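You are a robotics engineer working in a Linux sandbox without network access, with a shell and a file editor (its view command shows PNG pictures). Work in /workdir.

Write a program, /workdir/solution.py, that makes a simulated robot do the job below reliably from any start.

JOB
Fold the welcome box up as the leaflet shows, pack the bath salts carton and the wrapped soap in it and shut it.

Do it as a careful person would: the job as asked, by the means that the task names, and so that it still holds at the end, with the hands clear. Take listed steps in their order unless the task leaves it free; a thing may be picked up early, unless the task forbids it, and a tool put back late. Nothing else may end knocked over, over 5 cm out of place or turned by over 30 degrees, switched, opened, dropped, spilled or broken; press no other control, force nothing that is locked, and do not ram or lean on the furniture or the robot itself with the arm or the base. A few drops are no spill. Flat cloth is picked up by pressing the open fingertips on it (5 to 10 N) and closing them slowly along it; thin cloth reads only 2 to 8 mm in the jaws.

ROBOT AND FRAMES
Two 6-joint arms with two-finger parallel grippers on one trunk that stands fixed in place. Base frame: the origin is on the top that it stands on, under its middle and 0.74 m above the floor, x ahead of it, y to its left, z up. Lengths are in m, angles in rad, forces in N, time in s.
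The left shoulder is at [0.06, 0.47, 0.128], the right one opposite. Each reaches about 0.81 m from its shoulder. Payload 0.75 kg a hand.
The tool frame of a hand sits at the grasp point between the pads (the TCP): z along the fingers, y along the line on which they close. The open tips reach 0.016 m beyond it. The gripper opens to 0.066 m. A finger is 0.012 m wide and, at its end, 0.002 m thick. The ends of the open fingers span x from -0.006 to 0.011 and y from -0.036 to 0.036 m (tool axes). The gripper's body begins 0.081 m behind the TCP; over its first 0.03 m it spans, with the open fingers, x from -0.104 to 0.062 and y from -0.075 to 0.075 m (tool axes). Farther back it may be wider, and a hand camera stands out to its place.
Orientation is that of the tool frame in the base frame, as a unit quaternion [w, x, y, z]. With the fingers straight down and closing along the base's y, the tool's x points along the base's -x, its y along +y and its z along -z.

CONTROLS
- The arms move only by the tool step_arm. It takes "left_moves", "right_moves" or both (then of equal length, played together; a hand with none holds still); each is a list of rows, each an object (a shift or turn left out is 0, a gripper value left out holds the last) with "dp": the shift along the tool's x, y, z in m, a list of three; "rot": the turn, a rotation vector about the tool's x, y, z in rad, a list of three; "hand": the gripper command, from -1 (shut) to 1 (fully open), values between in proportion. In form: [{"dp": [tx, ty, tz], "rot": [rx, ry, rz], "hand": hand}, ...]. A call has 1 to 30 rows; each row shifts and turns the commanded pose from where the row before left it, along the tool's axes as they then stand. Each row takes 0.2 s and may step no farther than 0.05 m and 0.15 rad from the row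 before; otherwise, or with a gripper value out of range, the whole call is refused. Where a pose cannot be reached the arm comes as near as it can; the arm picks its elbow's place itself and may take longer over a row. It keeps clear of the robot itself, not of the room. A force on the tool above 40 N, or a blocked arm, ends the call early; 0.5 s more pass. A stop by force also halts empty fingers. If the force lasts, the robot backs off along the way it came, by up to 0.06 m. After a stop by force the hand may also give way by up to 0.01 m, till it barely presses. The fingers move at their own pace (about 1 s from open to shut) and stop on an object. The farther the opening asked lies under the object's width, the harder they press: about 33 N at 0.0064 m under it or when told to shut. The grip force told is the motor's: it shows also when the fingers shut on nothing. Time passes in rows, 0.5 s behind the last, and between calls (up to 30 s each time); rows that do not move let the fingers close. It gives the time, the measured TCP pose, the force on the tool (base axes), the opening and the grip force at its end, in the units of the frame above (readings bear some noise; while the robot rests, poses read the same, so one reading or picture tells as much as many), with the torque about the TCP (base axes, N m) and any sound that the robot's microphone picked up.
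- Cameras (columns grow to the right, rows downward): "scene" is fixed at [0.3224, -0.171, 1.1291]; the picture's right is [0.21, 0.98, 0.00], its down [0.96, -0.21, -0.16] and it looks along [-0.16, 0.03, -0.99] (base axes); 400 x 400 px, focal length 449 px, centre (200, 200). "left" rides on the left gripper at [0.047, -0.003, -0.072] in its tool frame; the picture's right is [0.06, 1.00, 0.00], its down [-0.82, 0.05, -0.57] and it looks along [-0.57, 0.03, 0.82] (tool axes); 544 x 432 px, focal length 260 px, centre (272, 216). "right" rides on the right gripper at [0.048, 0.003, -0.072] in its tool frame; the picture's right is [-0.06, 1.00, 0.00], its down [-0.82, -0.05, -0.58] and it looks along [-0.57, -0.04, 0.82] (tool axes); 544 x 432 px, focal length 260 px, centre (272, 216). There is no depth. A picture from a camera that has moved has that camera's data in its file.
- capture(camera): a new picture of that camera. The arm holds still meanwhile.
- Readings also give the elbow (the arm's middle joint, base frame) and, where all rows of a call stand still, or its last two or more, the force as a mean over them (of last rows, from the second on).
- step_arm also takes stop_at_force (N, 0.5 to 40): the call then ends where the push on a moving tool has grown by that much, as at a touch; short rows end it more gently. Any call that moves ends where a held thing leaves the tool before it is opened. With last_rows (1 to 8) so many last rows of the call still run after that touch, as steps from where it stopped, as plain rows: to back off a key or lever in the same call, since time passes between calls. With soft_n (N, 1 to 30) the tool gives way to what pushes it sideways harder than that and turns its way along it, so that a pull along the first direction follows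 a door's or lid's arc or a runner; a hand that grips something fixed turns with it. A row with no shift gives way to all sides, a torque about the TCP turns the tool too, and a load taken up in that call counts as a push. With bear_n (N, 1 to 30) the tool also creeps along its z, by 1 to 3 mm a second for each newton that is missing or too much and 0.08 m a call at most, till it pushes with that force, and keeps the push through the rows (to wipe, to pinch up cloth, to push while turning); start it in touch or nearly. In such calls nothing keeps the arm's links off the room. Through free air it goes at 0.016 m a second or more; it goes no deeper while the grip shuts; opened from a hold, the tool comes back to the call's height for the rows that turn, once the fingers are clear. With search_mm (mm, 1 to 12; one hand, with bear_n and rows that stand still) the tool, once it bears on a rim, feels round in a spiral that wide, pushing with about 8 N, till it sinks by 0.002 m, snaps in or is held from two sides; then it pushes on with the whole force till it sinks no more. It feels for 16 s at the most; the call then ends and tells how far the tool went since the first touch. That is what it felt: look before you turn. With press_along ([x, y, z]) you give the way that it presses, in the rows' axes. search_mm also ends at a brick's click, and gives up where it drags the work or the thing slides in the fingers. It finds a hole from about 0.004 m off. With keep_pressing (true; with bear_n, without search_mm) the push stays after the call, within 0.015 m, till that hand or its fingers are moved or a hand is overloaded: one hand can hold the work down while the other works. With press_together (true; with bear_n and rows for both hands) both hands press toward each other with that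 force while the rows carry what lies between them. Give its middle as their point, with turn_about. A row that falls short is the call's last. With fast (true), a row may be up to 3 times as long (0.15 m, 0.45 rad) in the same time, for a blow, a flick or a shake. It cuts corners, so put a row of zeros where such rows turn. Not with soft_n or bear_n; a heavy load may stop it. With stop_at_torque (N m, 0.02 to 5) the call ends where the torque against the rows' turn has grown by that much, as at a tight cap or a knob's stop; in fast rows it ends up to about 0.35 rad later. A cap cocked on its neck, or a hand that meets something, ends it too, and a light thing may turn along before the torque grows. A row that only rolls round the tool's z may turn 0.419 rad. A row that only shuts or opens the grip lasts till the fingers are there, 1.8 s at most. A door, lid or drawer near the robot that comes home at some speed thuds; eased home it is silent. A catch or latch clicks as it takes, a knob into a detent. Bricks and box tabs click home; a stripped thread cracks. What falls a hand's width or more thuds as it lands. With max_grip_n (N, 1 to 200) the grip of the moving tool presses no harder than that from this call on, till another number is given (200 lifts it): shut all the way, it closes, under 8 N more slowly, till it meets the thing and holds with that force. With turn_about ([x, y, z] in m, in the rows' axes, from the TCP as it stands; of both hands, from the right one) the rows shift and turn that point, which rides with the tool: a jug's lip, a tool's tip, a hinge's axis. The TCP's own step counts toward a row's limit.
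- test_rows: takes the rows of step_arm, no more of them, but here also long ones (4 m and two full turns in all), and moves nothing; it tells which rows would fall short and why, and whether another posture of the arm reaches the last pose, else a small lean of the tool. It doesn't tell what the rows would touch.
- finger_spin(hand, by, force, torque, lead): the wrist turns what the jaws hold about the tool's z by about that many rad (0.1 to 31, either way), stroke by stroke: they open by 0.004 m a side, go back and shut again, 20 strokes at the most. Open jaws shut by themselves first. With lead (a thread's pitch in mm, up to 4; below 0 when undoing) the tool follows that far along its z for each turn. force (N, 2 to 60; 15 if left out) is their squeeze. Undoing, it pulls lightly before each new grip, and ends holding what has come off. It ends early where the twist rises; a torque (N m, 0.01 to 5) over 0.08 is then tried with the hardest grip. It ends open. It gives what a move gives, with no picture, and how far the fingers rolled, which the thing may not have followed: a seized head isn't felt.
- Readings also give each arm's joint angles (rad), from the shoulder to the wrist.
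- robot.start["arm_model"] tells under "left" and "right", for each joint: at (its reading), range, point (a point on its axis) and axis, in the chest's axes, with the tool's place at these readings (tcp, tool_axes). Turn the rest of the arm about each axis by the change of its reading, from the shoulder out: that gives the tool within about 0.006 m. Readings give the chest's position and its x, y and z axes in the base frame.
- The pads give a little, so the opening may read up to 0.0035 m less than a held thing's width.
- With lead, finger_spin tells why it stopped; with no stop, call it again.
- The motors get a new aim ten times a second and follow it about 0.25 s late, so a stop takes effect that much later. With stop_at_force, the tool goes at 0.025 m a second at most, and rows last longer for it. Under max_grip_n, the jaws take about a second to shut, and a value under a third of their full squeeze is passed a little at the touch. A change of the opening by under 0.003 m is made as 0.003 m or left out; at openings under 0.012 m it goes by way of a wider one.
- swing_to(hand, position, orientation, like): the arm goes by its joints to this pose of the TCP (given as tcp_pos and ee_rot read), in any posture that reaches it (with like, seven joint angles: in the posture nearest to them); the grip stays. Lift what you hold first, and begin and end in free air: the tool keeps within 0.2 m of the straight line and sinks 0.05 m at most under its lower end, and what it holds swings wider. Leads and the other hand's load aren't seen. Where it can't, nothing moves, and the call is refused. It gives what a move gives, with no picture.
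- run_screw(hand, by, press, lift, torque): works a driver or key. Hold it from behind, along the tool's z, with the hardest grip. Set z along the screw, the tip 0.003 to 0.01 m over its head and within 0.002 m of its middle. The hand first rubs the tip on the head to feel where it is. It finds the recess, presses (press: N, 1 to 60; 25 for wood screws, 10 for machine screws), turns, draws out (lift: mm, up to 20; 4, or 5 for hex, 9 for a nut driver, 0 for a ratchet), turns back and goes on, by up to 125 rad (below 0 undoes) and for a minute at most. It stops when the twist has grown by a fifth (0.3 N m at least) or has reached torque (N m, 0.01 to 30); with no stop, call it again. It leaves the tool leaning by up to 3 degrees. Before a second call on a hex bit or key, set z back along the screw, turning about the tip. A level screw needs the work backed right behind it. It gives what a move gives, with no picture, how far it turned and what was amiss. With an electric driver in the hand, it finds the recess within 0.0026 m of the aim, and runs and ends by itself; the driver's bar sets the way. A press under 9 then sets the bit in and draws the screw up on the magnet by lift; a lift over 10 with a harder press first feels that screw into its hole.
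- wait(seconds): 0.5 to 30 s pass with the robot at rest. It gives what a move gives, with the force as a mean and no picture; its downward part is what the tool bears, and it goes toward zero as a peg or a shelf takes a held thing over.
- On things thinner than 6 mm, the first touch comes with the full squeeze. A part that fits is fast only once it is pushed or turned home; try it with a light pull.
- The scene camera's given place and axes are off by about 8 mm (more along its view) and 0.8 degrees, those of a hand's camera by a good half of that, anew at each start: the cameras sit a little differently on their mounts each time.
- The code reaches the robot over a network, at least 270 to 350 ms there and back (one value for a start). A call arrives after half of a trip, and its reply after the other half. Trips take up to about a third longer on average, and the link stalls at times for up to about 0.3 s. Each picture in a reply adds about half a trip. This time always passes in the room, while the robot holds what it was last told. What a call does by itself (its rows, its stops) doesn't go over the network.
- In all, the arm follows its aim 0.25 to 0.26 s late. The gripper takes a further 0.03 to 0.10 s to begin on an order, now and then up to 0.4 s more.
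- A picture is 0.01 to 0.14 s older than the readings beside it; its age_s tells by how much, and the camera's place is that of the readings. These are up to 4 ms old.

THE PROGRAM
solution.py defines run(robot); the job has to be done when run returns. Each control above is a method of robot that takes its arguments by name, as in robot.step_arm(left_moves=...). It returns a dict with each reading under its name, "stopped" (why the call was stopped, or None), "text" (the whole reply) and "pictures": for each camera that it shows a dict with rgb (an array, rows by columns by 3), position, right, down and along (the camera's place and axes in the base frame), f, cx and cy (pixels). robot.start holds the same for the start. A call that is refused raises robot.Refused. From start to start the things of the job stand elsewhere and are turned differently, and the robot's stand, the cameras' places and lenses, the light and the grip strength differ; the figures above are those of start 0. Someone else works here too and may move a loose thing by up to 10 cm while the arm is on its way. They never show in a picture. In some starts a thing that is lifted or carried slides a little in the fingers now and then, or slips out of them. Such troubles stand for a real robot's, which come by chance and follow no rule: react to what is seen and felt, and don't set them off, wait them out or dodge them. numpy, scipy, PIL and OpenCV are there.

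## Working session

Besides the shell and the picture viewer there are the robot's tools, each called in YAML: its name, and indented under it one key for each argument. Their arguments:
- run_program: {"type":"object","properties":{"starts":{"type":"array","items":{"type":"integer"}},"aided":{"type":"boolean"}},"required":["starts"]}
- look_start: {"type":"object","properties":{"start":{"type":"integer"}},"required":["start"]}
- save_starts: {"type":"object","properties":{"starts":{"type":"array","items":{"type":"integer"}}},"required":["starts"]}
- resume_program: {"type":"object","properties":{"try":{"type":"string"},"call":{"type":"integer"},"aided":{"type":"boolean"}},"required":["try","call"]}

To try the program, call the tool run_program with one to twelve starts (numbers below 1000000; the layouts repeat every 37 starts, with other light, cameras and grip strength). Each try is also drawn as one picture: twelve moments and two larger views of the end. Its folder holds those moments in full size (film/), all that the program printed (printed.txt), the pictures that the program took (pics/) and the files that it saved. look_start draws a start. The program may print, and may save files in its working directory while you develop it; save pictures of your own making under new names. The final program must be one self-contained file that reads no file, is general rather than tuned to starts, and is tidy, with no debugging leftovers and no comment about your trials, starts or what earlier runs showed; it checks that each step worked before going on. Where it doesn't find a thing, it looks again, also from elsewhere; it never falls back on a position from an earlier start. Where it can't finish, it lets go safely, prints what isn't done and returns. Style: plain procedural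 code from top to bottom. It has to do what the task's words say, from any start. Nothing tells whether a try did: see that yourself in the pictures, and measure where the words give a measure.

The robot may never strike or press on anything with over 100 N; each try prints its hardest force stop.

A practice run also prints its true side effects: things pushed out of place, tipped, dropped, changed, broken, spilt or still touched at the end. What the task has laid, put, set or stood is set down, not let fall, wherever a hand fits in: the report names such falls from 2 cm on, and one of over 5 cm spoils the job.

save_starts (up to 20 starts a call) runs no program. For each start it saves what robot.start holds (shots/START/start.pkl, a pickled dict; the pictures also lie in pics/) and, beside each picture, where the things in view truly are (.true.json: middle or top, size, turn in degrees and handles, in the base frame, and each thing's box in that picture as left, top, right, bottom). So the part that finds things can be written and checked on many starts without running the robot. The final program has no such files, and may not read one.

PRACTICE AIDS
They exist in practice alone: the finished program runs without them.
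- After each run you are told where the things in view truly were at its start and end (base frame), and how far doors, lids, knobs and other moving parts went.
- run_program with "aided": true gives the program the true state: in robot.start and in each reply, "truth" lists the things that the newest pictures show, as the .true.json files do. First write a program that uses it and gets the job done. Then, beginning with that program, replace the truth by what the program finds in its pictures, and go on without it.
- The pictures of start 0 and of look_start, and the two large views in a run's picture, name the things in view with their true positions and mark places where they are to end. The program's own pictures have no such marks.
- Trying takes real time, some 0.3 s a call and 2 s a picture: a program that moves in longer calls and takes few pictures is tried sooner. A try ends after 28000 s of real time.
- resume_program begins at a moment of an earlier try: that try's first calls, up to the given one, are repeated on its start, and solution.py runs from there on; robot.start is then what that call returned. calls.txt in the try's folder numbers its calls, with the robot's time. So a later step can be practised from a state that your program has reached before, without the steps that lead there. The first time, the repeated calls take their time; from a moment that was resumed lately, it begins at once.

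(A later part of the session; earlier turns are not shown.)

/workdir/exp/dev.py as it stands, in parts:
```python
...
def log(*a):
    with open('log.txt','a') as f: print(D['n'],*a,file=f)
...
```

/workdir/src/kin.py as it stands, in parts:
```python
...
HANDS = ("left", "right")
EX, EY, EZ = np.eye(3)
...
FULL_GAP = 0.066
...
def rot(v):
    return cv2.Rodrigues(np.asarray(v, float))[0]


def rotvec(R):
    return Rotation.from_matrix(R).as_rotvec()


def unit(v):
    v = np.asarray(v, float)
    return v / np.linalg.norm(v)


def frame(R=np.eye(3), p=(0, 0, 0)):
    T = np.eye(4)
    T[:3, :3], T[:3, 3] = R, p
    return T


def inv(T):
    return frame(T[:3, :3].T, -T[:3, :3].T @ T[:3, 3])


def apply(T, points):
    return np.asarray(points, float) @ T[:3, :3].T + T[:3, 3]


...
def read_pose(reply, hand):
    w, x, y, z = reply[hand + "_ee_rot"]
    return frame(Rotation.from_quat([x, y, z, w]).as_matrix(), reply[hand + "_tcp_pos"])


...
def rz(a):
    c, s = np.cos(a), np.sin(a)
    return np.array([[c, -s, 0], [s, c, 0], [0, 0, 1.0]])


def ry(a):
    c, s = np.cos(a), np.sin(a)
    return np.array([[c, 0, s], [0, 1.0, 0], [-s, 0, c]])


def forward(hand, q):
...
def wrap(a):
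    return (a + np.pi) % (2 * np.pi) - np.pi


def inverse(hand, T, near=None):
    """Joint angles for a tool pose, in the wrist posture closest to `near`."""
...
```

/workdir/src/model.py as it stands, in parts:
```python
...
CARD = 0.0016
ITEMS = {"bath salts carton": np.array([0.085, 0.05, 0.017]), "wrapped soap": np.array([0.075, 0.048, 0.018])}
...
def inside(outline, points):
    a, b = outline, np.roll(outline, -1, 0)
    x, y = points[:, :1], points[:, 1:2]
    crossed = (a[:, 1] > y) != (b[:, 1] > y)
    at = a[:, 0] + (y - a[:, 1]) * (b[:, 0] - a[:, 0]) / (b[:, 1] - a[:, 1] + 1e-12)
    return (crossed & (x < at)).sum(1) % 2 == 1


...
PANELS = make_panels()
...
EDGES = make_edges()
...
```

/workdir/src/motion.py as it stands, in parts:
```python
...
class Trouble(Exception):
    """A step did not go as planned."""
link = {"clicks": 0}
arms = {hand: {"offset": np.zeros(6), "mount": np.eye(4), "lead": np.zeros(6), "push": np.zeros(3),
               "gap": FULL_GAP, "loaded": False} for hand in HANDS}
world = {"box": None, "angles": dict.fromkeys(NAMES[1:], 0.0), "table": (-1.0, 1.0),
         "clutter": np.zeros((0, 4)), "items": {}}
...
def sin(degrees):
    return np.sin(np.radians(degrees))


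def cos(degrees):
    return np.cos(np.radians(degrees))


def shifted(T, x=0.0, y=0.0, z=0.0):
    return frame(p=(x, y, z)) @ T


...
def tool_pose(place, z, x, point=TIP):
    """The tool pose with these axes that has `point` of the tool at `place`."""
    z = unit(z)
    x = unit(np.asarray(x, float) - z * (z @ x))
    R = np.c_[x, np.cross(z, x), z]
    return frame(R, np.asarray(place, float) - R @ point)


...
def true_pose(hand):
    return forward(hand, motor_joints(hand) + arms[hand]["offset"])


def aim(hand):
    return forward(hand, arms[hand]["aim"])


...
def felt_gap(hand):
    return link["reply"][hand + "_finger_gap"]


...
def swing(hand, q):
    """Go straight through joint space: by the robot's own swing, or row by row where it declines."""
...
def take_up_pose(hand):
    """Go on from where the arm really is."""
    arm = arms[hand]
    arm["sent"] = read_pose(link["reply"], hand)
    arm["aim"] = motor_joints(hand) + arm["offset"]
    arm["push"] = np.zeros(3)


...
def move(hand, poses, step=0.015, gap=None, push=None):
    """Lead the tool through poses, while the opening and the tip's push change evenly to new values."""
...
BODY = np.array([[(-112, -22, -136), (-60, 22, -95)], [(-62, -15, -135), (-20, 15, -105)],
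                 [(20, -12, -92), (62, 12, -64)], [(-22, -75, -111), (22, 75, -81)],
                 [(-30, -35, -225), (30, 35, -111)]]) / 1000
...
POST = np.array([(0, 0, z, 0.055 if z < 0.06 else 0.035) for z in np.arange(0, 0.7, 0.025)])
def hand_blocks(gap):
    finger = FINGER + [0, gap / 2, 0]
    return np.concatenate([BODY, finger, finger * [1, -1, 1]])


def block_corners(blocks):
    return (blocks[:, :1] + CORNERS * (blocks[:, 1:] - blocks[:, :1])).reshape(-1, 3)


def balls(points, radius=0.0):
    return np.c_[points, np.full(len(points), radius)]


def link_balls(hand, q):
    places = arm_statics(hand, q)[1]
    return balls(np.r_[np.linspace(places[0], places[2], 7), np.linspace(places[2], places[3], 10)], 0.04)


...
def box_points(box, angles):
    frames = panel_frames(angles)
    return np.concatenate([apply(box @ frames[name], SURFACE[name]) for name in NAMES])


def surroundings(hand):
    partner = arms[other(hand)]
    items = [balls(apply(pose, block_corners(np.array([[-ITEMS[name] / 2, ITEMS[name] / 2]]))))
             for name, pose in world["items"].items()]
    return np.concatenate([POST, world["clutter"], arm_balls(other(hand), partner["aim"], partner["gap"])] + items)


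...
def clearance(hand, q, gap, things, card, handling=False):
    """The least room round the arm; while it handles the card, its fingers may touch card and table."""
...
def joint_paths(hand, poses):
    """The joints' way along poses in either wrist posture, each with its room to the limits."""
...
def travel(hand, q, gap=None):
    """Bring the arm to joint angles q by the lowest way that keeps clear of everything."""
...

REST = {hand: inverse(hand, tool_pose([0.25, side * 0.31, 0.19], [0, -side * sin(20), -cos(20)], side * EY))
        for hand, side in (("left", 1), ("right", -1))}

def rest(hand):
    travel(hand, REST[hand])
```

View /workdir/v/a.png

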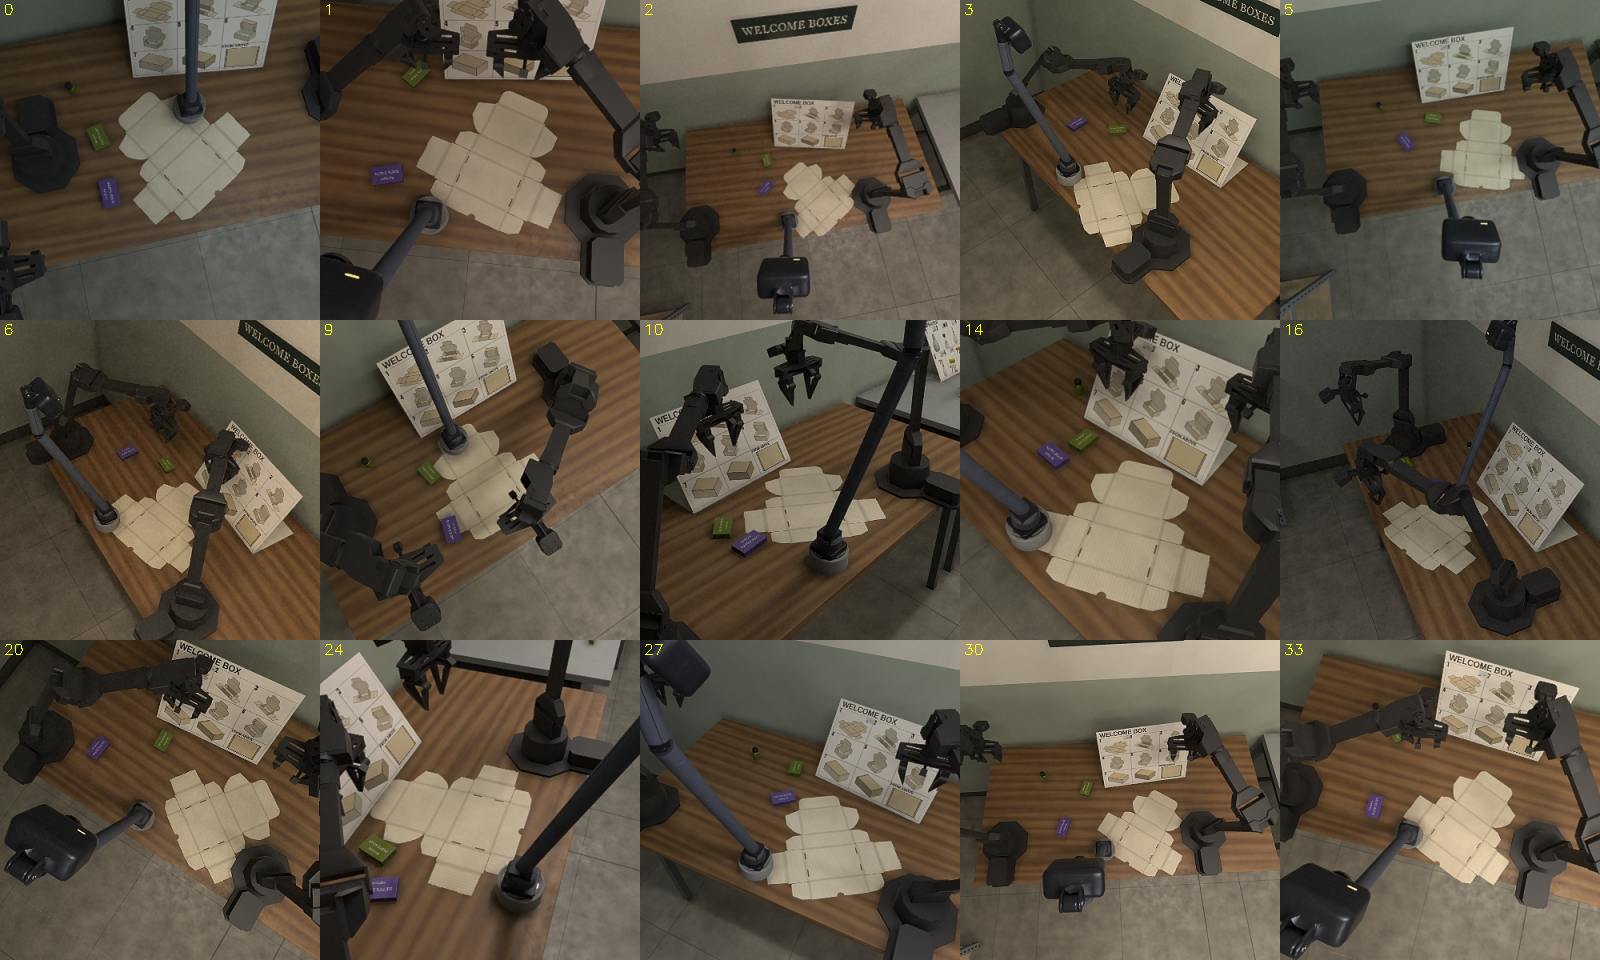

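```bash
cd /workdir && cat > data.py <<'E'
import pickle,json,glob,numpy as np,cv2
def start(s): return pickle.load(open(f'shots/{s}/start.pkl','rb'))
def truth(s):
    T={}
    for f in glob.glob(f'shots/{s}/pics/*.true.json'):
        for t in json.load(open(f))['things']: T[t['name']]=t
    return T
def sheet(ims,cols,name='v/a.png'):
    ims=list(ims)
    while len(ims)%cols: ims.append(ims[0]*0)
    cv2.imwrite(name,np.vstack([np.hstack(ims[r:r+cols]) for r in range(0,len(ims),cols)])[...,::-1])
E
python3 - <<'E'
from data import *
np.set_printoptions(precision=2,suppress=True,linewidth=200)
R={}
for s in range(40):
    T=truth(s);st=start(s);p=st['pictures']['scene']
    L=np.log(cv2.GaussianBlur(p['rgb'].astype('f4'),(0,0),0.7)+2);C=np.dstack([L[...,0]-L[...,1],L[...,1]-L[...,2],L[...,1]])
    def at(P):
        d=P-p['position'];z=d@p['along'];u=(d@p['right'])/z*p['f']+p['cx'];v=(d@p['down'])/z*p['f']+p['cy'];m=(u>0)&(u<400)&(v>0)&(v<400);return C[v[m].astype(int),u[m].astype(int)]
    g=np.mgrid[-0.05:0.35:0.01,-0.35:0.35:0.01,0:1].reshape(3,-1).T;c=at(g);wood=np.median(c[c[:,0]>np.percentile(c[:,0],60)],0)
    R.setdefault('wood',[]).append(wood)
    for n in ('welcome box','bath salts carton','wrapped soap','guest shampoo miniature'):
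        if n in T:
            r=0.03 if n[1]=='e' else 0.004 if n[0]=='g' else 0.015
            R.setdefault(n,[]).append(np.median(at(np.array(T[n]['centre'])+np.random.uniform(-r,r,(200,3))*[1,1,0]),0)-wood)
    if s<37:
        f=lambda n:'(%.2f %.2f %d)'%(*T[n]['centre'][:2],T[n]['yaw']) if n in T else '-'
        print(s,*[f(n) for n in ('welcome box','leaflet','bath salts carton','wrapped soap','guest shampoo miniature')],np.array(st['left_tcp_pos']),np.array(st['right_tcp_pos']))
for k,v in R.items(): print(k,np.nanpercentile(v,[0,10,50,90,100],axis=0).T.round(2).tolist())
E
```

```text
0 (0.18 -0.03 121) - (0.21 -0.30 -178) (0.03 -0.30 -167) - [0.4  0.47 0.26] [ 0.35 -0.49  0.27]
1 (0.11 -0.15 -110) (0.52 -0.19 -85) (0.10 0.13 103) (0.41 0.10 -36) (0.44 0.25 171) [0.35 0.02 0.2 ] [ 0.3  -0.19  0.3 ]
2 (0.06 -0.20 -58) (0.49 -0.20 -102) (0.20 0.10 129) (0.36 0.08 6) (0.44 0.25 171) [0.4  0.47 0.28] [ 0.35 -0.43  0.29]
3 (0.04 -0.19 -115) (0.50 -0.21 -85) (0.21 0.24 -174) (0.32 0.09 144) - [0.29 0.01 0.2 ] [ 0.32 -0.33  0.32]
4 (0.29 0.08 103) - (0.17 -0.27 99) (0.03 -0.10 119) - [0.35 0.07 0.2 ] [ 0.32 -0.15  0.21]
5 (0.08 -0.20 -105) (0.53 -0.17 -90) (0.25 0.15 -151) (0.34 0.00 -108) (0.44 0.25 171) [0.4  0.47 0.26] [ 0.31 -0.4   0.27]
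6 (0.13 -0.13 -76) (0.50 -0.21 -94) (0.25 0.27 2) (0.35 0.12 -94) (0.44 0.30 171) [0.33 0.12 0.2 ] [ 0.38 -0.16  0.2 ]
7 (0.23 0.06 110) - (0.20 -0.25 -145) (0.04 -0.16 -22) - [0.35 0.07 0.2 ] [ 0.33 -0.25  0.27]
8 (0.13 -0.23 -61) (0.52 -0.12 -86) (0.15 0.14 -76) (0.29 0.10 -1) (0.44 0.25 171) [0.4  0.47 0.28] [ 0.3  -0.45  0.29]
9 (0.24 0.02 90) - (0.26 -0.17 -15) (0.05 -0.13 11) - [0.35 0.03 0.2 ] [ 0.32 -0.26  0.3 ]
10 (0.16 -0.12 -127) (0.52 -0.09 -88) (0.20 0.10 -86) (0.30 0.11 136) (0.44 0.25 171) [0.35 0.05 0.23] [ 0.29 -0.2   0.31]
11 (0.08 -0.21 -118) (0.52 -0.22 -86) (0.19 0.24 -24) (0.35 0.07 5) (0.44 0.25 171) [0.35 0.04 0.2 ] [ 0.31 -0.28  0.29]
12 (0.21 0.03 98) - (0.12 -0.31 -32) (0.01 -0.18 -127) - [0.4  0.47 0.26] [ 0.29 -0.39  0.26]
13 (0.16 0.02 56) - (0.22 -0.20 -29) (0.11 -0.21 151) - [ 0.29 -0.01  0.21] [ 0.33 -0.39  0.26]
14 (0.10 -0.18 -65) (0.47 -0.00 -87) (0.20 0.15 87) (0.29 0.12 3) (0.44 0.30 171) [0.35 0.05 0.2 ] [ 0.39 -0.3   0.24]
15 (0.23 0.03 79) - (0.13 -0.26 49) (0.01 -0.21 26) - [0.29 0.01 0.2 ] [ 0.3  -0.29  0.33]
16 (0.17 0.10 111) - (0.03 -0.14 132) (0.11 -0.33 90) - [0.35 0.06 0.23] [ 0.31 -0.28  0.32]
17 (0.21 0.07 77) - (0.19 -0.23 -24) (0.05 -0.15 -16) - [0.34 0.11 0.25] [ 0.39 -0.23  0.21]
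18 (0.07 -0.15 -96) (0.52 -0.25 -89) (0.16 0.08 109) (0.39 0.05 29) (0.44 0.25 171) [0.4  0.47 0.2 ] [ 0.35 -0.36  0.31]
19 (0.20 0.17 119) - (0.24 -0.26 85) (0.15 -0.19 14) - [0.32 0.14 0.28] [ 0.34 -0.1   0.2 ]
20 (0.10 -0.21 -125) (0.47 -0.04 -84) (0.13 0.28 -4) (0.29 0.09 -176) - [0.35 0.05 0.2 ] [ 0.29 -0.3   0.33]
21 (0.07 -0.16 -119) (0.53 -0.26 -91) (0.15 0.25 121) (0.33 0.15 -42) (0.44 0.25 171) [0.35 0.06 0.2 ] [ 0.31 -0.17  0.26]
22 (0.12 -0.24 -124) (0.50 -0.27 -85) (0.39 0.04 99) (-0.00 0.19 -33) (0.44 0.25 171) [0.4  0.47 0.27] [ 0.28 -0.36  0.28]
23 (0.26 0.02 119) - (0.26 -0.30 -41) (0.03 -0.16 79) - [0.29 0.01 0.2 ] [ 0.35 -0.34  0.3 ]
24 (0.15 -0.16 -89) (0.52 -0.18 -91) (0.29 0.10 -157) (0.34 0.01 -14) - [0.35 0.03 0.2 ] [ 0.28 -0.22  0.3 ]
25 (0.06 -0.20 -59) (0.50 -0.12 -90) (0.19 0.10 -31) (0.24 0.26 120) - [ 0.29 -0.01  0.21] [ 0.35 -0.39  0.29]
26 (0.12 -0.15 -85) (0.54 -0.14 -89) (0.16 0.23 -149) (0.29 0.12 153) - [0.34 0.08 0.2 ] [ 0.36 -0.21  0.21]
27 (0.11 -0.21 -58) (0.50 -0.24 -101) (0.28 0.05 129) (0.45 0.07 -167) (0.44 0.25 171) [0.4  0.58 0.2 ] [ 0.27 -0.37  0.26]
28 (0.06 -0.21 -95) (0.45 -0.27 -105) (0.08 0.14 36) (0.38 0.11 80) (0.44 0.25 171) [0.4  0.47 0.27] [ 0.29 -0.39  0.27]
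29 (0.08 -0.17 -108) (0.46 -0.06 -84) (0.10 0.14 11) (0.24 0.23 171) (0.44 0.25 171) [0.35 0.07 0.2 ] [ 0.28 -0.22  0.32]
30 (0.03 -0.16 -124) (0.43 -0.21 -85) (0.12 0.20 160) (0.31 0.08 -20) (0.39 0.30 171) [0.4  0.47 0.2 ] [ 0.31 -0.34  0.3 ]
31 (0.06 -0.21 -89) (0.46 -0.24 -98) (0.28 0.04 -90) (0.45 0.10 -83) (0.44 0.25 171) [0.4  0.47 0.2 ] [ 0.36 -0.39  0.3 ]
32 (0.03 -0.19 -111) (0.53 -0.20 -91) (0.13 0.12 22) (0.35 0.06 54) - [0.29 0.   0.2 ] [ 0.35 -0.43  0.25]
33 (0.03 -0.17 -113) (0.50 -0.20 -94) (0.07 0.15 2) (0.37 0.15 -140) (0.44 0.25 171) [0.29 0.01 0.2 ] [ 0.31 -0.28  0.3 ]
34 (0.15 0.09 76) - (0.16 -0.27 177) (0.04 -0.20 -11) - [0.35 0.03 0.2 ] [ 0.27 -0.23  0.31]
35 (0.09 -0.15 -87) (0.49 -0.23 -89) (0.43 0.16 -42) (0.19 0.13 -84) (0.44 0.25 171) [0.34 0.1  0.2 ] [ 0.37 -0.2   0.21]
36 (0.10 -0.21 -73) (0.50 -0.24 -94) (0.35 0.03 -178) (0.30 0.17 -46) (0.44 0.25 171) [0.29 0.   0.2 ] [ 0.31 -0.28  0.32]
wood [[0.2, 0.26, 0.3, 0.36, 0.38], [0.29, 0.36, 0.43, 0.48, 0.56], [3.91, 4.04, 4.1, 4.32, 4.48]]
welcome box [[-0.24, -0.23, -0.22, -0.2, -0.18], [-0.32, -0.29, -0.25, -0.21, -0.16], [-0.33, 0.82, 0.97, 1.02, 1.07]]
bath salts carton [[-0.26, -0.13, -0.08, -0.05, -0.03], [-1.0, -0.93, -0.84, -0.69, -0.35], [-0.44, -0.27, -0.09, 0.05, 0.16]]
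wrapped soap [[-0.41, -0.4, -0.37, -0.34, -0.15], [-0.33, 0.27, 0.37, 0.47, 0.56], [-0.44, 0.1, 0.24, 0.32, 0.39]]
guest shampoo miniature [[-0.5, -0.46, -0.27, -0.05, 0.02], [-0.38, -0.28, 0.07, 0.87, 1.31], [-1.16, -1.03, -0.49, -0.11, -0.07]]
```

```bash
cd /workdir && cat > src/vision.py <<'E'


# ---------------------------------------------------------------- pictures

def camera_pose(picture):
    U, _, V = np.linalg.svd(np.c_[picture["right"], picture["down"], picture["along"]])
    return frame(U @ V, picture["position"])


def nudge(values):
    return frame(rot(values[:3]), values[3:])


def project(view, points):
    local = (points - view["T"][:3, 3]) @ view["T"][:3, :3]
    return np.clip(view["centre"] + view["f"] * local[..., :2] / np.maximum(local[..., 2:], 1e-4), -9000, 9000)


def sample(image, pixels):
    rows = pixels.reshape(-1, pixels.shape[-2], 2).astype(np.float32)
    return cv2.remap(image, rows, None, cv2.INTER_LINEAR).reshape(pixels.shape[:-1] + image.shape[2:])


def blur(image, sigma):
    return cv2.GaussianBlur(image.astype(np.float32), (0, 0), sigma)


def slopes(image):
    return cv2.Sobel(image, cv2.CV_32F, 1, 0) / 8, cv2.Sobel(image, cv2.CV_32F, 0, 1) / 8


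def clear_of_robot(view):
    """1 where the picture shows nothing of the robot itself, else 0."""
    hidden = np.zeros(view["rgb"].shape[:2], np.uint8)
    round_parts = [POST]
    for hand in HANDS:
        blocks = hand_blocks(felt_gap(hand))[len(BODY) * (hand == view["camera"]):]
        for corners in apply(true_pose(hand), block_corners(blocks)).reshape(-1, 8, 3):
            if hand == view["camera"] or apply(inv(view["T"]), corners)[:, 2].min() > 0.01:
                cv2.fillConvexPoly(hidden, cv2.convexHull(project(view, corners).astype(np.int32)), 1)
        if hand != view["camera"]:
            round_parts.append(link_balls(hand, arms[hand]["aim"]))
    for ball in np.concatenate(round_parts):
        depth = apply(inv(view["T"]), ball[:3])[2]
        if depth > 0.08:
            cv2.circle(hidden, project(view, ball[:3]).astype(int).tolist(), int(view["f"] * ball[3] / depth), 1, -1)
    return 1 - cv2.dilate(hidden, np.ones((5, 5))).astype(np.float32)


def make_view(camera, picture):
    view = {"camera": camera, "rgb": picture["rgb"], "f": picture["f"], "T": camera_pose(picture),
            "centre": np.array([picture["cx"], picture["cy"]]) - 0.5}
    if camera in HANDS:
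        view["joints"] = inverse(camera, view["T"] @ inv(arms[camera]["lens"]), arms[camera]["aim"])
        view["T"] = forward(camera, view["joints"] + arms[camera]["offset"]) @ arms[camera]["lens"]
    view["T"] = view["T"] @ mounts[camera]
    view["clear"] = clear_of_robot(view)
    return view


def take_view(camera):
    return make_view(camera, link["robot"].capture(camera=camera)["pictures"][camera])


def plane(centre, half, cell):
    """A square grid of points at table height."""
    steps = np.arange(-half, half, cell)
    return np.dstack(np.meshgrid(centre[0] + steps, centre[1] + steps, 0.0, indexing="ij"))


def colours(view):
    """Which pixels show what, judged by their tint and brightness against the wooden top."""
    if "colours" not in view:
        r, g, b = np.log(blur(view["rgb"], 0.7) + 2).transpose(2, 0, 1)
        tone = np.dstack([r - g, g - b, g])
        pixels = project(view, plane((0.15, 0), 0.45, 0.008))
        seen = sample(tone, pixels)[sample(view["clear"], pixels) > 0.99]
        wood = np.median(seen[seen[:, 0] > np.percentile(seen[:, 0], 95) - 0.12], 0) if len(seen) else 0
        red, yellow, light = (tone - wood).transpose(2, 0, 1)
        masks = {"wood": (red > -0.11) & (abs(yellow) < 0.25),
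                 "card": (abs(red + 0.21) < 0.1) & (abs(yellow + 0.22) < 0.16) & (light > 0.45),
                 "paper": (red < -0.12) & (yellow < 0) & (light > 0.5),
                 "bath salts carton": (yellow - red < -0.5) & (light > -1),
                 "wrapped soap": (yellow - 2 * red > 0.7) & (red < -0.2) & (light > -1.5)}
        view["colours"] = {name: mask * view["clear"] for name, mask in masks.items()}
    return view["colours"]


def share(views, colour, points):
    """How much of the views that see each point show this colour there."""
    pixels = [project(view, points) for view in views]
    seen = sum(sample(view["clear"], at) for view, at in zip(views, pixels))
    return sum(sample(colours(view)[colour], at) for view, at in zip(views, pixels)) / np.maximum(seen, 1)


def on_table(x, y, yaw):
    return frame(rz(yaw), (x, y, 0))


def yaw_of(T):
    return np.arctan2(T[1, 0], T[0, 0])


def placed(poses, points):
    """The points as they lie at each of the poses (x, y, yaw)."""
    c, s = np.cos(poses[:, 2:]), np.sin(poses[:, 2:])
    x, y, z = points.T
    return np.dstack([poses[:, :1] + c * x - s * y, poses[:, 1:2] + s * x + c * y, z + 0 * c])


def search(score, centre, half, step, rounds):
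    """The best of a grid of values round a centre, and of ever finer grids round that."""
    best, half, step = np.array([centre, half, step], float)
    for _ in range(rounds):
        axes = [c + s * np.arange(-round(h / s), round(h / s) + 1) for c, h, s in zip(best, half, step)]
        grid = np.stack(np.meshgrid(*axes), -1).reshape(-1, len(best))
        scores = np.concatenate([score(part) for part in np.array_split(grid, len(grid) // 1000 + 1)])
        best, half, step = grid[scores.argmax()], np.minimum(half, step), step / 2
    return best, scores.max()


# ---------------------------------------------------------------- finding things on the table

def on_blank(points):
    return np.any([inside(panel["outline"], points) for panel in PANELS.values()], 0)


OUTWARD = np.cross(EDGES["along"], EZ)
FREE_EDGE = ~EDGES["creased"] & ~np.any([inside(panel["outline"], EDGES["place"] + 0.003 * OUTWARD) & (EDGES["panel"] != k)
                                         for k, panel in enumerate(PANELS.values())], 0)


def find_blank(views):
    border = (EDGES["place"] + 0.016 * OUTWARD)[::8]
    border = border[~on_blank(border)]
    within = (EDGES["place"] - 0.016 * OUTWARD)[FREE_EDGE][::7]
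    cell, grid = 0.005, plane((0.15, 0), 0.75, 0.005)
    card = blur(share(views, "card", grid) - share(views, "wood", grid), 1.5).T.copy()
    weights = np.r_[np.full(len(within), 0.5 / len(within)), np.full(len(border), -0.5 / len(border))]

    def score(poses):
        return sample(card, (placed(poses, np.r_[within, border]) - grid[0, 0])[..., :2] / cell) @ weights

    pose, fit = search(score, (0.15, 0, 0), (0.3, 0.4, np.pi), (0.016, 0.016, 0.1), 4)
    return on_table(*pose) if fit > 0.35 else None


def leaflet_points(across, up):
    """Points on the face of the standing leaflet, from the middle of its foot."""
    return np.array([(0.0965 * v, 0.21 * u, 0.265 * v) for u in across for v in up])


def find_leaflet(views, facing):
    face = leaflet_points(np.linspace(-0.95, 0.95, 11), (0.025, 0.25, 0.5, 0.75, 0.97))
    beside = np.r_[leaflet_points((-1.06, 1.06), np.linspace(0.05, 0.95, 7)), leaflet_points(np.linspace(-1, 1, 9), [1.05])]
    before = leaflet_points(np.linspace(-1, 1, 13), [0]) - 0.012 * EX

    def score(poses):
        return ((share(views, "paper", placed(poses, face)) - share(views, "wood", placed(poses, face))).mean(1)
                - 0.7 * share(views, "paper", placed(poses, beside)).mean(1)
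                + 0.5 * share(views, "wood", placed(poses, before)).mean(1))

    pose, _ = search(score, (0.15 + 0.33 * np.cos(facing), 0, facing), (0.2, 0.42, 0.35), (0.02, 0.03, 0.117), 4)
    return on_table(*pose)


def find_table_edge(views, facing):
    """A frame on the table's free edge, with its x pointing in over the table."""
    band = np.array([(x, y, 0) for x in (0.002, 0.006, 0.012, 0.02) for y in np.arange(-0.35, 0.36, 0.014)])

    def score(poses):
        return (share(views, "wood", placed(poses, band)) - share(views, "wood", placed(poses, -band))).mean(1)

    pose, fit = search(score, (0.15 - 0.3 * np.cos(facing), 0, facing), (0.25, 0, 0.3), (0.008, 1, 0.03), 4)
    return on_table(*pose) if fit > 0.15 else None


def blobs(views, colour, centre, half, cell, height):
    """Patches of a colour that stand on the table, largest first: area, pose, length and width."""
    grid = plane(centre, half, cell)
    mask = np.minimum(share(views, colour, grid), share(views, colour, grid + height * EZ)) > 0.45
    mask = cv2.morphologyEx(mask.astype(np.uint8), cv2.MORPH_CLOSE, np.ones((int(0.004 / cell) * 2 + 1,) * 2))
    found = []
    for outline in cv2.findContours(mask.T.copy(), cv2.RETR_EXTERNAL, cv2.CHAIN_APPROX_SIMPLE)[0]:
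        middle, sides, turn = cv2.minAreaRect(outline)
        pose = on_table(*grid[0, 0, :2] + cell * np.array(middle), np.radians(turn + 90 * (sides[1] > sides[0])))
        found.append((cv2.contourArea(outline) * cell ** 2, pose, (np.sort(sides)[::-1] + 1) * cell))
    return sorted(found, key=lambda blob: -blob[0])
E
python3 - <<'E'
s=open('/workdir/src/motion.py').read()
s=s.replace('''"offset": np.zeros(6), "mount": np.eye(4), "lead"''','''"offset": np.zeros(6), "lead"''')
s=s.replace('''world = {"box"''','''mounts = dict.fromkeys(HANDS + ("scene",), np.eye(4))
world = {"box"''')
open('/workdir/src/motion.py','w').write(s)
E
cat > tv1.py <<'E'
from data import *
import time,sys
for f in ['src/kin.py','src/model.py','src/motion.py','src/vision.py']: exec(open(f).read())
np.set_printoptions(precision=3,suppress=True,linewidth=200)
ims=[]
for s in range(40):
    st=start(s);T=truth(s);link['reply']=st
    for h in HANDS: take_up_pose(h);arms[h]['lens']=inv(read_pose(st,h))@camera_pose(st['pictures'][h])
    v=make_view('scene',st['pictures']['scene']);t0=time.time();B=find_blank([v]);t1=time.time();b=T['welcome box']
    if B is None: print(s,'none');continue
    facing=0 if B[0,1]>0 else np.pi
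    L=find_leaflet([v],facing);t2=time.time();E=find_table_edge([v],facing)
    o=[s,((B[:2,3]-b['centre'][:2])*1000).round(),round(np.degrees(wrap(yaw_of(B)-np.radians(b['yaw']))))]
    if 'leaflet' in T: o+=['L',((apply(L,[0.0965,0,0])[:2]-T['leaflet']['centre'][:2])*1000).round(),round(np.degrees(yaw_of(L))-90-T['leaflet']['yaw'])]
    else: o+=['LB',L[:2,3],round(np.degrees(yaw_of(L)))]
    o+=['E',None if E is None else (round(float(E[0,3]),3),round(np.degrees(yaw_of(E))))]
    for n in ITEMS:
        bl=blobs([v],n,(0.15,0),0.6,0.003,0.012);o+=[n[0],[round(a*1e4) for a,_,_ in bl[:3]],(np.linalg.norm(bl[0][1][:2,3]-T[n]['centre'][:2])*1000).round() if bl else None]
    print(*o)
    im=v['rgb'].copy();im[v['clear']<1]//=2;im[v['clear']<1]+=np.uint8([60,0,0])
    for p in project(v,apply(B,EDGES['place'][::3])): cv2.circle(im,p.astype(int).tolist(),0,(0,0,255))
    cv2.polylines(im,[project(v,apply(L,leaflet_points((-1,1),(0,1))))[[0,1,3,2]].astype('i4')],True,(0,255,0))
    if E is not None: cv2.polylines(im,[project(v,apply(E,[[0,-.4,0],[0,.4,0]])).astype('i4')],False,(255,255,0))
    ims.append(cv2.resize(im,(260,260),interpolation=cv2.INTER_AREA))
print(t1-t0,t2-t1);sheet(ims[:24],6)
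E
python3 tv1.py
```

```text
0 [ 7. -8.] -1 LB [-0.118  0.049] 171 E (0.389, -180) b [45] 14.0 w [36, 3] 14.0
1 [-9.  2.] 0 L [-25. 229.] 0 E (-0.088, 0) b [0] 39.0 w [20] 16.0
2 [-18.   2.] 0 L [-19.   3.] -1 E (-0.099, 0) b [38] 19.0 w [31, 3] 19.0
3 [4. 8.] 0 L [ 235. -135.] -7 E (-0.087, 0) b [30] 11.0 w [36] 8.0
4 [-13.   3.] 0 LB [-0.105  0.128] 178 E (0.421, 180) b [3] 38.0 w [35, 3] 21.0
5 [8. 2.] -2 L [12.  2.] -1 E (-0.073, 0) b [44] 10.0 w [32, 3] 10.0
6 [-2. 17.] -1 L [ 30. -93.] -19 E (-0.086, 0) b [45] 19.0 w [33] 16.0
7 [-6. -5.] 0 LB [-0.098 -0.184] -177 E (0.38, 180) b [45] 13.0 w [35, 1] 13.0
8 [1. 2.] 1 L [ 3. 12.] 0 E (-0.089, 0) b [39] 2.0 w [31, 3] 4.0
9 [10.  4.] 0 LB [-0.08   0.116] -179 E (0.44, 180) b [40] 10.0 w [32, 3] 10.0
10 [  6. -29.] 0 L [ 13. -29.] 1 E (-0.092, 0) b [38] 28.0 w [33] 30.0
11 [ 1. 29.] -1 L [-6. 91.] 0 E (-0.082, 0) b [43] 28.0 w [33, 2] 26.0
12 [-9. -6.] 0 LB [-0.148  0.109] -179 E (0.37, -180) b [44] 14.0 w [34, 3] 15.0
13 [15.  4.] -1 LB [-0.145  0.131] 176 E (0.346, 180) b [42] 12.0 w [34, 4] 10.0
14 [8. 4.] 0 L [25.  6.] 0 E (-0.083, 0) b [48] 22.0 w [39, 9] 25.0
15 [-10.  -9.] 1 LB [-0.123  0.15 ] -170 E (0.372, -179) b [43] 16.0 w [34, 4] 19.0
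16 [10.  3.] 0 LB [-0.138  0.135] -175 E (0.344, -180) b [] None w [] None
17 [-10.   8.] 0 LB [-0.098  0.098] 173 E (0.368, -180) b [42] 12.0 w [34, 4] 13.0
18 [-3. 18.] -1 L [-4. 12.] -3 E (-0.08, 0) b [40] 16.0 w [33, 4] 15.0
19 [ 16. -20.] 1 LB [-0.118  0.142] -178 E (0.395, 180) b [4] 58.0 w [17, 4] 23.0
20 [  2. -12.] 0 L [  5. -13.] 0 E (-0.078, 0) b [] None w [33] 12.0
21 [ 7. -8.] -1 L [16. 48.] -2 E (-0.077, -1) b [39] 17.0 w [32] 21.0
22 [ 7. -3.] 1 L [11. 14.] -1 E (-0.086, 1) b [32] 7.0 w [29] 6.0
23 [ 12. -13.] 1 LB [-0.078 -0.064] 176 E (0.39, -180) b [22] 4.0 w [31, 2] 16.0
24 [ 8. -4.] 1 L [-48.  -2.] 23 E (-0.078, 0) b [20] 15.0 w [32] 6.0
25 [13. -2.] 1 L [56. 56.] -20 E (-0.076, 1) b [44] 12.0 w [35] 14.0
26 [ 6. -2.] 0 L [  8. -24.] -4 E (-0.077, 0) b [43] 6.0 w [34] 7.0
27 [-14.  -4.] 0 L [-25.  -2.] 1 E (-0.099, 0) b [42] 18.0 w [33, 6] 24.0
28 [-7. -1.] 0 L [-5. -7.] -2 E (-0.081, -1) b [41] 2.0 w [32, 3] 7.0
29 [ 2. 18.] -1 L [-2. 57.] -1 E (-0.074, 0) b [27] 26.0 w [35, 0] 19.0
30 [ 17. -22.] 0 L [25. -8.] 1 E (-0.119, 0) b [13] 15.0 w [34, 4] 24.0
31 [6. 6.] -1 L [10.  3.] -1 E (-0.075, 0) b [43] 11.0 w [35, 2] 13.0
32 [  6. -13.] 0 L [ 5. -7.] -1 E (-0.078, 0) b [] None w [30] 15.0
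33 [-2. -7.] 1 L [-1. -2.] -1 E (-0.083, 0) b [] None w [5] 37.0
34 [5. 0.] 1 LB [-0.128  0.116] 179 E (0.337, -180) b [0] 38.0 w [33, 4] 5.0
35 [13. -6.] 2 L [19.  9.] -2 E (-0.069, 1) b [2] 26.0 w [0] 363.0
36 [1. 3.] 1 L [ 5. 39.] 0 E (-0.082, 0) b [36] 5.0 w [34, 2] 6.0
37 [13. 10.] -1 LB [-0.103  0.068] 173 E (0.39, 180) b [42] 16.0 w [33, 6] 18.0
38 [-3.  4.] 1 L [-6. 37.] 2 E (-0.086, 2) b [42] 10.0 w [18] 13.0
39 [10. -4.] 1 L [12. -6.] 0 E (-0.076, 1) b [31] 16.0 w [33, 4] 6.0
0.5124592781066895 0.04740500450134277
```

```bash
cd /workdir && python3 - <<'E'
s=open('src/vision.py').read()
a=s.index('def find_blank');b=s.index('def leaflet_points')
s=s[:a]+'''def find_blank(views, centre, half):
    """Where the flat blank's shape best covers card and leaves out wood."""
    border = (EDGES["place"] + 0.014 * OUTWARD)[::8]
    border = border[~on_blank(border)]
    within = (EDGES["place"] - 0.014 * OUTWARD)[FREE_EDGE][::7]
    cell, grid = 0.005, plane(MIDDLE, 0.75, 0.005)
    card = blur(share(views, "card", grid) - share(views, "wood", grid), 1.5).T.copy()
    weights = np.r_[np.full(len(within), 0.5 / len(within)), np.full(len(border), -0.5 / len(border))]

    def score(poses):
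        return sample(card, (placed(poses, np.r_[within, border]) - grid[0, 0])[..., :2] / cell) @ weights

    pose, fit = search(score, centre, half, (0.016, 0.016, 0.1), 4)
    return on_table(*pose), fit


'''+s[b:]
a=s.index('def find_table_edge');b=s.index('def blobs')
s=s[:a]+'''def find_table_edge(views, facing):
    """The x of the table's free edge."""
    band = np.array([(x, y, 0) for x in (0.002, 0.006, 0.012, 0.02) for y in np.arange(-0.35, 0.36, 0.01)])

    def score(poses):
        return (share(views, "wood", placed(poses, band)) - share(views, "wood", placed(poses, -band))).mean(1)

    pose, fit = search(score, (MIDDLE[0] - 0.3 * np.cos(facing), 0, facing), (0.25, 0, 0), (0.004, 1, 1), 3)
    if fit < 0.1:
        raise Trouble("the table's edge is not in sight")
    return pose[0]


'''+s[b:]
s=s.replace('plane((0.15, 0), 0.45','plane(MIDDLE, 0.45').replace('(0.15 + 0.33 * np.cos','(MIDDLE[0] + 0.33 * np.cos')
s=s.replace('def camera_pose(','MIDDLE = (0.15, 0.0)\n\n\ndef camera_pose(')
s+='''

# ---------------------------------------------------------------- calibrating on the flat blank

def twist(T):
    return np.r_[rotvec(T[:3, :3]), T[:3, 3]]


def normals_in(view, points, along):
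    pixels = project(view, points)
    run = project(view, points + 1e-4 * along) - pixels
    return pixels, run[..., ::-1] * [-1, 1] / (np.linalg.norm(run, axis=-1, keepdims=True) + 1e-12)


def fit_outline(view, box):
    """The camera's pose over the flat blank, from its outline, and a weight that tells how sure it is."""
    rgb = blur(view["rgb"], 0.8)
    grey = rgb[..., 1:].mean(2)
    bright, slope = np.percentile(grey, 97), np.dstack(slopes(grey))
    robot = (rgb[..., 0] < 0.5 * bright) & (rgb[..., 0] < 1.3 * rgb[..., 2] + 4)
    robot = cv2.dilate(cv2.morphologyEx(robot.astype(np.uint8), cv2.MORPH_OPEN, np.ones((7, 7))), np.ones((9, 9)))
    usable = np.pad(1 - robot[3:-3, 3:-3], 3).astype(np.float32)
    points, along = EDGES["place"][FREE_EDGE] + EZ * CARD / 2, EDGES["along"][FREE_EDGE]
    first = inv(box) @ view["T"]
    view = dict(view, T=first)
    stay = np.diag([0.06 ** -2] * 3 + [0.02 ** -2] * 3)
    for reach in (14, 14, 10, 7, 5, 3, 3, 2, 2)[4 * (view["camera"] == "scene"):]:
        pixels, normal = normals_in(view, points, along)
        steps, rows = np.arange(-reach, reach + 0.1, 0.5), np.arange(len(points))
        across = pixels[:, None] + normal[:, None] * steps[:, None]
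        drop, free = -(sample(slope, across) * normal[:, None]).sum(2), sample(usable, across)
        peak = (drop * free * np.exp(-0.5 * (steps / reach) ** 2)).argmax(1).clip(1, len(steps) - 2)
        for _ in range(2):
            peak = (peak - 1 + drop[rows[:, None], peak[:, None] + [-1, 0, 1]].argmax(1)).clip(1, len(steps) - 2)
        a, b, c = (drop[rows, peak + k] for k in (-1, 0, 1))
        good = (b > 0.025 * bright) & (free[rows, peak] > 0.99) & (b >= np.maximum(a, c))
        miss = (steps[peak] + 0.25 * (a - c) / np.minimum(a - 2 * b + c, -1e-6))[good]
        local, normal = apply(inv(view["T"]), points[good]), normal[good]
        pull = view["f"] / local[:, 2:] * np.c_[normal, -(normal * local[:, :2]).sum(1) / local[:, 2]]
        J, change = np.c_[np.cross(pull, local), -pull], np.zeros(6)
        for _ in range(4):
            weighted = J.T / (2 + 2 * ((miss - J @ change) / (0.3 * reach)) ** 2) ** 2
            change = np.linalg.solve(weighted @ J + stay, weighted @ miss + stay @ twist(inv(view["T"]) @ first))
        view["T"] = view["T"] @ nudge(change)
    doubt = np.linalg.inv(weighted @ J + np.eye(6)) + np.diag([0.002 ** 2] * 3 + [0.0005 ** 2] * 3)
    return view["T"], np.linalg.cholesky(np.linalg.inv(doubt)).T * ((abs(miss - J @ change) < 0.7).sum() > 70)


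def calibrate(views, fits):
    """Find the joints' offsets, the cameras' mounts and the blank's place; gives each view's misfit."""
    cameras, box = list(mounts), world["box"]
    spread = np.r_[[0.04] * 12, ([0.008] * 3 + [0.005] * 3) * 2, [0.015] * 3, [0.012] * 3, 0.05, 0.05, 0.1]

    def unpack(values):
        return (dict(zip(HANDS, values[:12].reshape(2, 6))), dict(zip(cameras, map(nudge, values[12:30].reshape(3, 6)))),
                box @ on_table(*values[30:]))

    def misfits(values):
        offsets, mounted, blank = unpack(values)
        return np.array([weight @ twist(inv(blank @ T) @ lens_pose(view, offsets) @ mounted[view["camera"]])
                         for view, (T, weight) in zip(views, fits)])

    values, trust = np.zeros(33), np.ones((len(views), 1))
    for scale in (100, 30, 10, 5, 5, 5):
        miss = misfits(values)
        J = np.array([((misfits(values + 1e-6 * step) - miss) * trust).ravel() / 1e-6 for step in np.eye(33)])
        values = values - np.linalg.solve(J @ J.T + np.diag(spread ** -2), J @ (miss * trust).ravel() + values / spread ** 2)
        sizes = np.linalg.norm(misfits(values), axis=1)
        trust = 1 / np.hypot(1, sizes[:, None] / scale)
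    offsets, mounted, world["box"] = unpack(values)
    mounts.update(mounted)
    for hand in HANDS:
        arms[hand]["aim"] = arms[hand]["aim"] + offsets[hand] - arms[hand]["offset"]
        arms[hand]["offset"] = offsets[hand]
    for view in views:
        view["T"] = lens_pose(view, offsets) @ mounts[view["camera"]]
    return np.where([weight.any() for _, weight in fits], sizes, np.inf)


def viewpoints(hand, count):
    """Postures, as unlike as can be, from which the hand's camera sees the blank."""
    random, found = np.random.default_rng(1), []
    things, card = surroundings(hand), box_points(world["box"], world["angles"])[::5]
    for _ in range(500):
        target = apply(world["box"], random.uniform((-0.09, -0.03, 0), (0.09, 0.12, 0)))
        z = unit([*random.uniform(-0.9, 0.9, 2), -1])
        T = tool_pose(target - z * random.uniform(0.13, 0.26), z, random.normal(size=3)) @ frame(ry(0.15))
        found += [Q[0] for Q, room in joint_paths(hand, [T])
                  if room > 0.1 and abs(Q[0, 3]) < 1.9 and clearance(hand, Q[0], FULL_GAP, things, card) > 0.058]
    if len(found) < count:
        raise Trouble("no room to look at the blank")
    chosen = [min(found, key=lambda q: abs(q - REST[hand]).sum())]
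    while len(chosen) < count:
        scale = np.array([2, 2, 2, 1, 1.5, 0.6])
        chosen.append(found[cdist(found * scale, chosen * scale).min(1).argmax()])
    return chosen[:1] + sorted(chosen[1:], key=lambda q: q[5])
'''
a=s.index('def make_view');b=s.index('def take_view')
s=s[:a]+'''def lens_pose(view, offsets):
    camera = view["camera"]
    return forward(camera, view["joints"] + offsets[camera]) @ arms[camera]["lens"] if camera in HANDS else view["given"]


def make_view(camera, picture):
    view = {"camera": camera, "rgb": picture["rgb"], "f": picture["f"], "given": camera_pose(picture),
            "centre": np.array([picture["cx"], picture["cy"]]) - 0.5}
    if camera in HANDS:
        view["joints"] = inverse(camera, view["given"] @ inv(arms[camera]["lens"]), arms[camera]["aim"])
    view["T"] = lens_pose(view, {hand: arms[hand]["offset"] for hand in HANDS}) @ mounts[camera]
    view["clear"] = clear_of_robot(view)
    return view


'''+s[b:]
open('src/vision.py','w').write(s)
s=open('src/motion.py').read()
a=s.index('REST = {');b=s.index('def rest(')
s=s[:a]+'''REST = {hand: inverse(hand, tool_pose([0.22, side * 0.26, 0.33], [0, -side * sin(22), -cos(22)], side * EY))
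        for hand, side in (("left", 1), ("right", -1))}


'''+s[b:]
open('src/motion.py','w').write(s)
E
cat > src/setup.py <<'E'


# ---------------------------------------------------------------- getting ready

def raise_arms(robot):
    link.update(robot=robot, reply=robot.start)
    for hand in HANDS:
        take_up_pose(hand)
        arms[hand]["lens"] = inv(read_pose(robot.start, hand)) @ camera_pose(robot.start["pictures"][hand])
    for hand in HANDS:
        move(hand, [shifted(aim(hand), z=max(0.36 - aim(hand)[2, 3], 0))], 0.035)
        swing(hand, REST[hand])


def overview():
    for hand in HANDS:
        travel(hand, REST[hand], FULL_GAP)
    return [take_view(camera) for camera in mounts]


def note_leaflet(views):
    face = leaflet_points(np.linspace(-1, 1, 15), np.linspace(0, 1, 11))
    world["leaflet"] = find_leaflet(views, world["facing"])
    world["clutter"] = balls(apply(world["leaflet"], face), 0.008)


def get_ready():
    """Find the blank, calibrate both arms on it, and find what else is on the table."""
    views = overview()
    world["box"], fit = find_blank(views, (*MIDDLE, 0), (0.3, 0.4, np.pi))
    if fit < 0.2:
        raise Trouble("the flat box is not in sight")
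    world["facing"] = 0.0 if world["box"][0, 1] > 0 else np.pi
    note_leaflet(views)
    for hand in HANDS:
        for q in viewpoints(hand, 8):
            travel(hand, q)
            views.append(take_view(hand))
        rest(hand)
    near = (*world["box"][:2, 3], yaw_of(world["box"]))
    calibrate(views, [fit_outline(view, find_blank([view], near, (0.08, 0.08, 0.2))[0]) for view in views])
    misfit = calibrate(views, [fit_outline(view, world["box"]) for view in views])
    return misfit
E
cat > exp/dev4.py <<'E'


# ================= dev harness
import pickle,time,traceback,sys
np.set_printoptions(precision=3,suppress=True,linewidth=200,legacy='1.25')
LOG=[];D={'n':0,'truth':{},'pics':0}
def log(*a):
    with open('log.txt','a') as f: print(D['n'],*a,file=f)
TN={'front':'front wall','back':'back wall','lid':'lid','tuck':'tuck flap'}
for s_,n_ in (('+','right'),('-','left')):
    TN.update({'front ear'+s_:n_+' front ear','back ear'+s_:n_+' back ear','wing'+s_:n_+' lid wing','outer'+s_:n_+' outer wall','rim'+s_:n_+' wall top','inner'+s_:n_+' inner wall'})
def note(r):
    for t in r.get('truth',[]) or []: D['truth'][t['name'].replace('welcome box ','')]=dict(t,n=D['n'])
def snapshot(): return pickle.loads(pickle.dumps({'world':world,'arms':arms,'mounts':mounts}))
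class Proxy:
    def __init__(s,robot): s.r=robot;s.Refused=robot.Refused;s.start=robot.start;note(robot.start)
    def __getattr__(s,name):
        def call(**kw):
            try: r=getattr(s.r,name)(**kw)
            except s.Refused as e: D['n']+=1;log('REFUSED',name,str(e)[:100]);raise
            D['n']+=1
            if name=='capture':
                note(r);cam=kw['camera'];pic=r['pictures'][cam];D['pics']+=1
                LOG.append({'kind':'pic','tag':D.get('tag',''),'n':D['n'],'cam':cam,'pic':dict(pic,rgb=cv2.imencode('.jpg',pic['rgb'],[1,96,cv2.IMWRITE_JPEG_SAMPLING_FACTOR,cv2.IMWRITE_JPEG_SAMPLING_FACTOR_444])[1].ravel()),'truth':r.get('truth'),'r':{k:v for k,v in link['reply'].items() if k not in('pictures','truth')},**snapshot()})
            else:
                extra=[l for l in r['text'].split('\n') if not l.startswith(('left_','right_','chest','time','left joints','right joints','stops so far'))]
                if extra: log('  !',[e[:90] for e in extra])
                for h in HANDS:
                    if (h+'_moves' in kw or kw.get('hand')==h) and np.linalg.norm(np.array(r[h+'_contact_force'])+arms[h]['push'])>14: log('  FORCE',h,r[h+'_contact_force'])
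                LOG.append({'kind':'move','n':D['n'],'name':name,'r':{k:v for k,v in r.items() if k not in('pictures','truth','text')},'aim':{h:arms[h].get('aim') for h in HANDS}})
            return r
        return call
def where(): return ' '.join(f.name for f in traceback.extract_tb(sys.exc_info()[2]))+' '+repr(sys.exc_info()[1])
E
cat > exp/g1.py <<'E'
def run(robot):
    open('log.txt','w').close();robot=Proxy(robot)
    try:
        raise_arms(robot);m=get_ready();b=D['truth']['welcome box']
        log(m.round(1),((world['box'][:2,3]-b['centre'][:2])*1000).round(1),*[np.degrees(arms[h]['offset']).round(1) for h in HANDS],round(time.process_time()))
    except Exception: log(traceback.format_exc()[-600:])
    finally: pickle.dump(LOG,open('log.pkl','wb'))
E
cat > mk.sh <<'E'
#!/bin/bash
cat src/kin.py src/model.py src/motion.py src/vision.py src/setup.py exp/dev4.py "$@" > solution.py
E
./mk.sh exp/g1.py; python3 -c "
exec(open('solution.py').read())
print(REST, [r for h in HANDS for Q,r in joint_paths(h,[forward(h,REST[h])])])
for h in HANDS: arms[h]['aim']=REST[h]
world['box']=on_table(0.03,-0.19,-2);world['clutter']=balls(apply(on_table(0.33,-0.1,0),leaflet_points(np.linspace(-1, 1, 15), np.linspace(0, 1, 11))),0.008)
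for h in HANDS: t=time.time();print(np.array(viewpoints(h,8)),time.time()-t)
"
```

```text
{'left': array([-0.688, -0.439,  1.648, -0.295,  1.677,  0.814]), 'right': array([ 0.688, -0.439,  1.648,  0.295,  1.677, -0.814])} [0.26836153288517706, 0.1534363498083724, 0.26836153288517706, 0.1534363498083724]
[[-1.069  0.74   0.679 -0.645  1.648  0.936]
 [-1.194  0.55   1.267 -0.84   0.829 -2.922]
 [-1.31   0.778  0.742 -0.547  1.065 -2.659]
 [-1.094  0.559  1.078 -0.764  1.499 -2.211]
 [-1.142  0.073  1.786 -0.83   0.956 -1.898]
 [-1.304  0.676  1.143 -0.952  1.093 -0.807]
 [-2.217  0.695  1.04   1.036  1.417  1.249]
 [-1.103  0.349  1.527 -0.745  1.047  1.738]] 0.2026963233947754
[[ 1.031 -0.077  1.574  0.14   1.779 -0.913]
 [ 2.526  0.193  1.54  -0.483  1.838 -2.94 ]
 [ 1.532 -0.619  2.347 -0.04   0.973 -2.44 ]
 [ 0.177 -0.393  2.3    0.518  1.696 -2.078]
 [ 2.708 -0.591  2.452 -0.611  1.488  2.073]
 [-0.172 -0.599  2.347  0.482  1.807  2.167]
 [ 1.37  -0.548  2.314  0.3    1.317  2.345]
 [ 2.162  0.136  1.597 -0.398  1.842  2.83 ]] 0.30420804023742676
```

```bash
cd /workdir && sed -i 's/if room > 0.1 and abs(Q\[0, 3\]) < 1.9 and/if room > 0.1 and abs(Q[0, [0, 3]]).max() < 1.7 and/; s/z = unit(\[\*random.uniform(-0.9, 0.9, 2), -1\])/z = unit([*random.uniform(-1.2, 1.2, 2), -1])/; s/random.uniform(0.13, 0.26)/random.uniform(0.13, 0.3)/' src/vision.py && ./mk.sh exp/g1.py
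```

```text
(no output)
```

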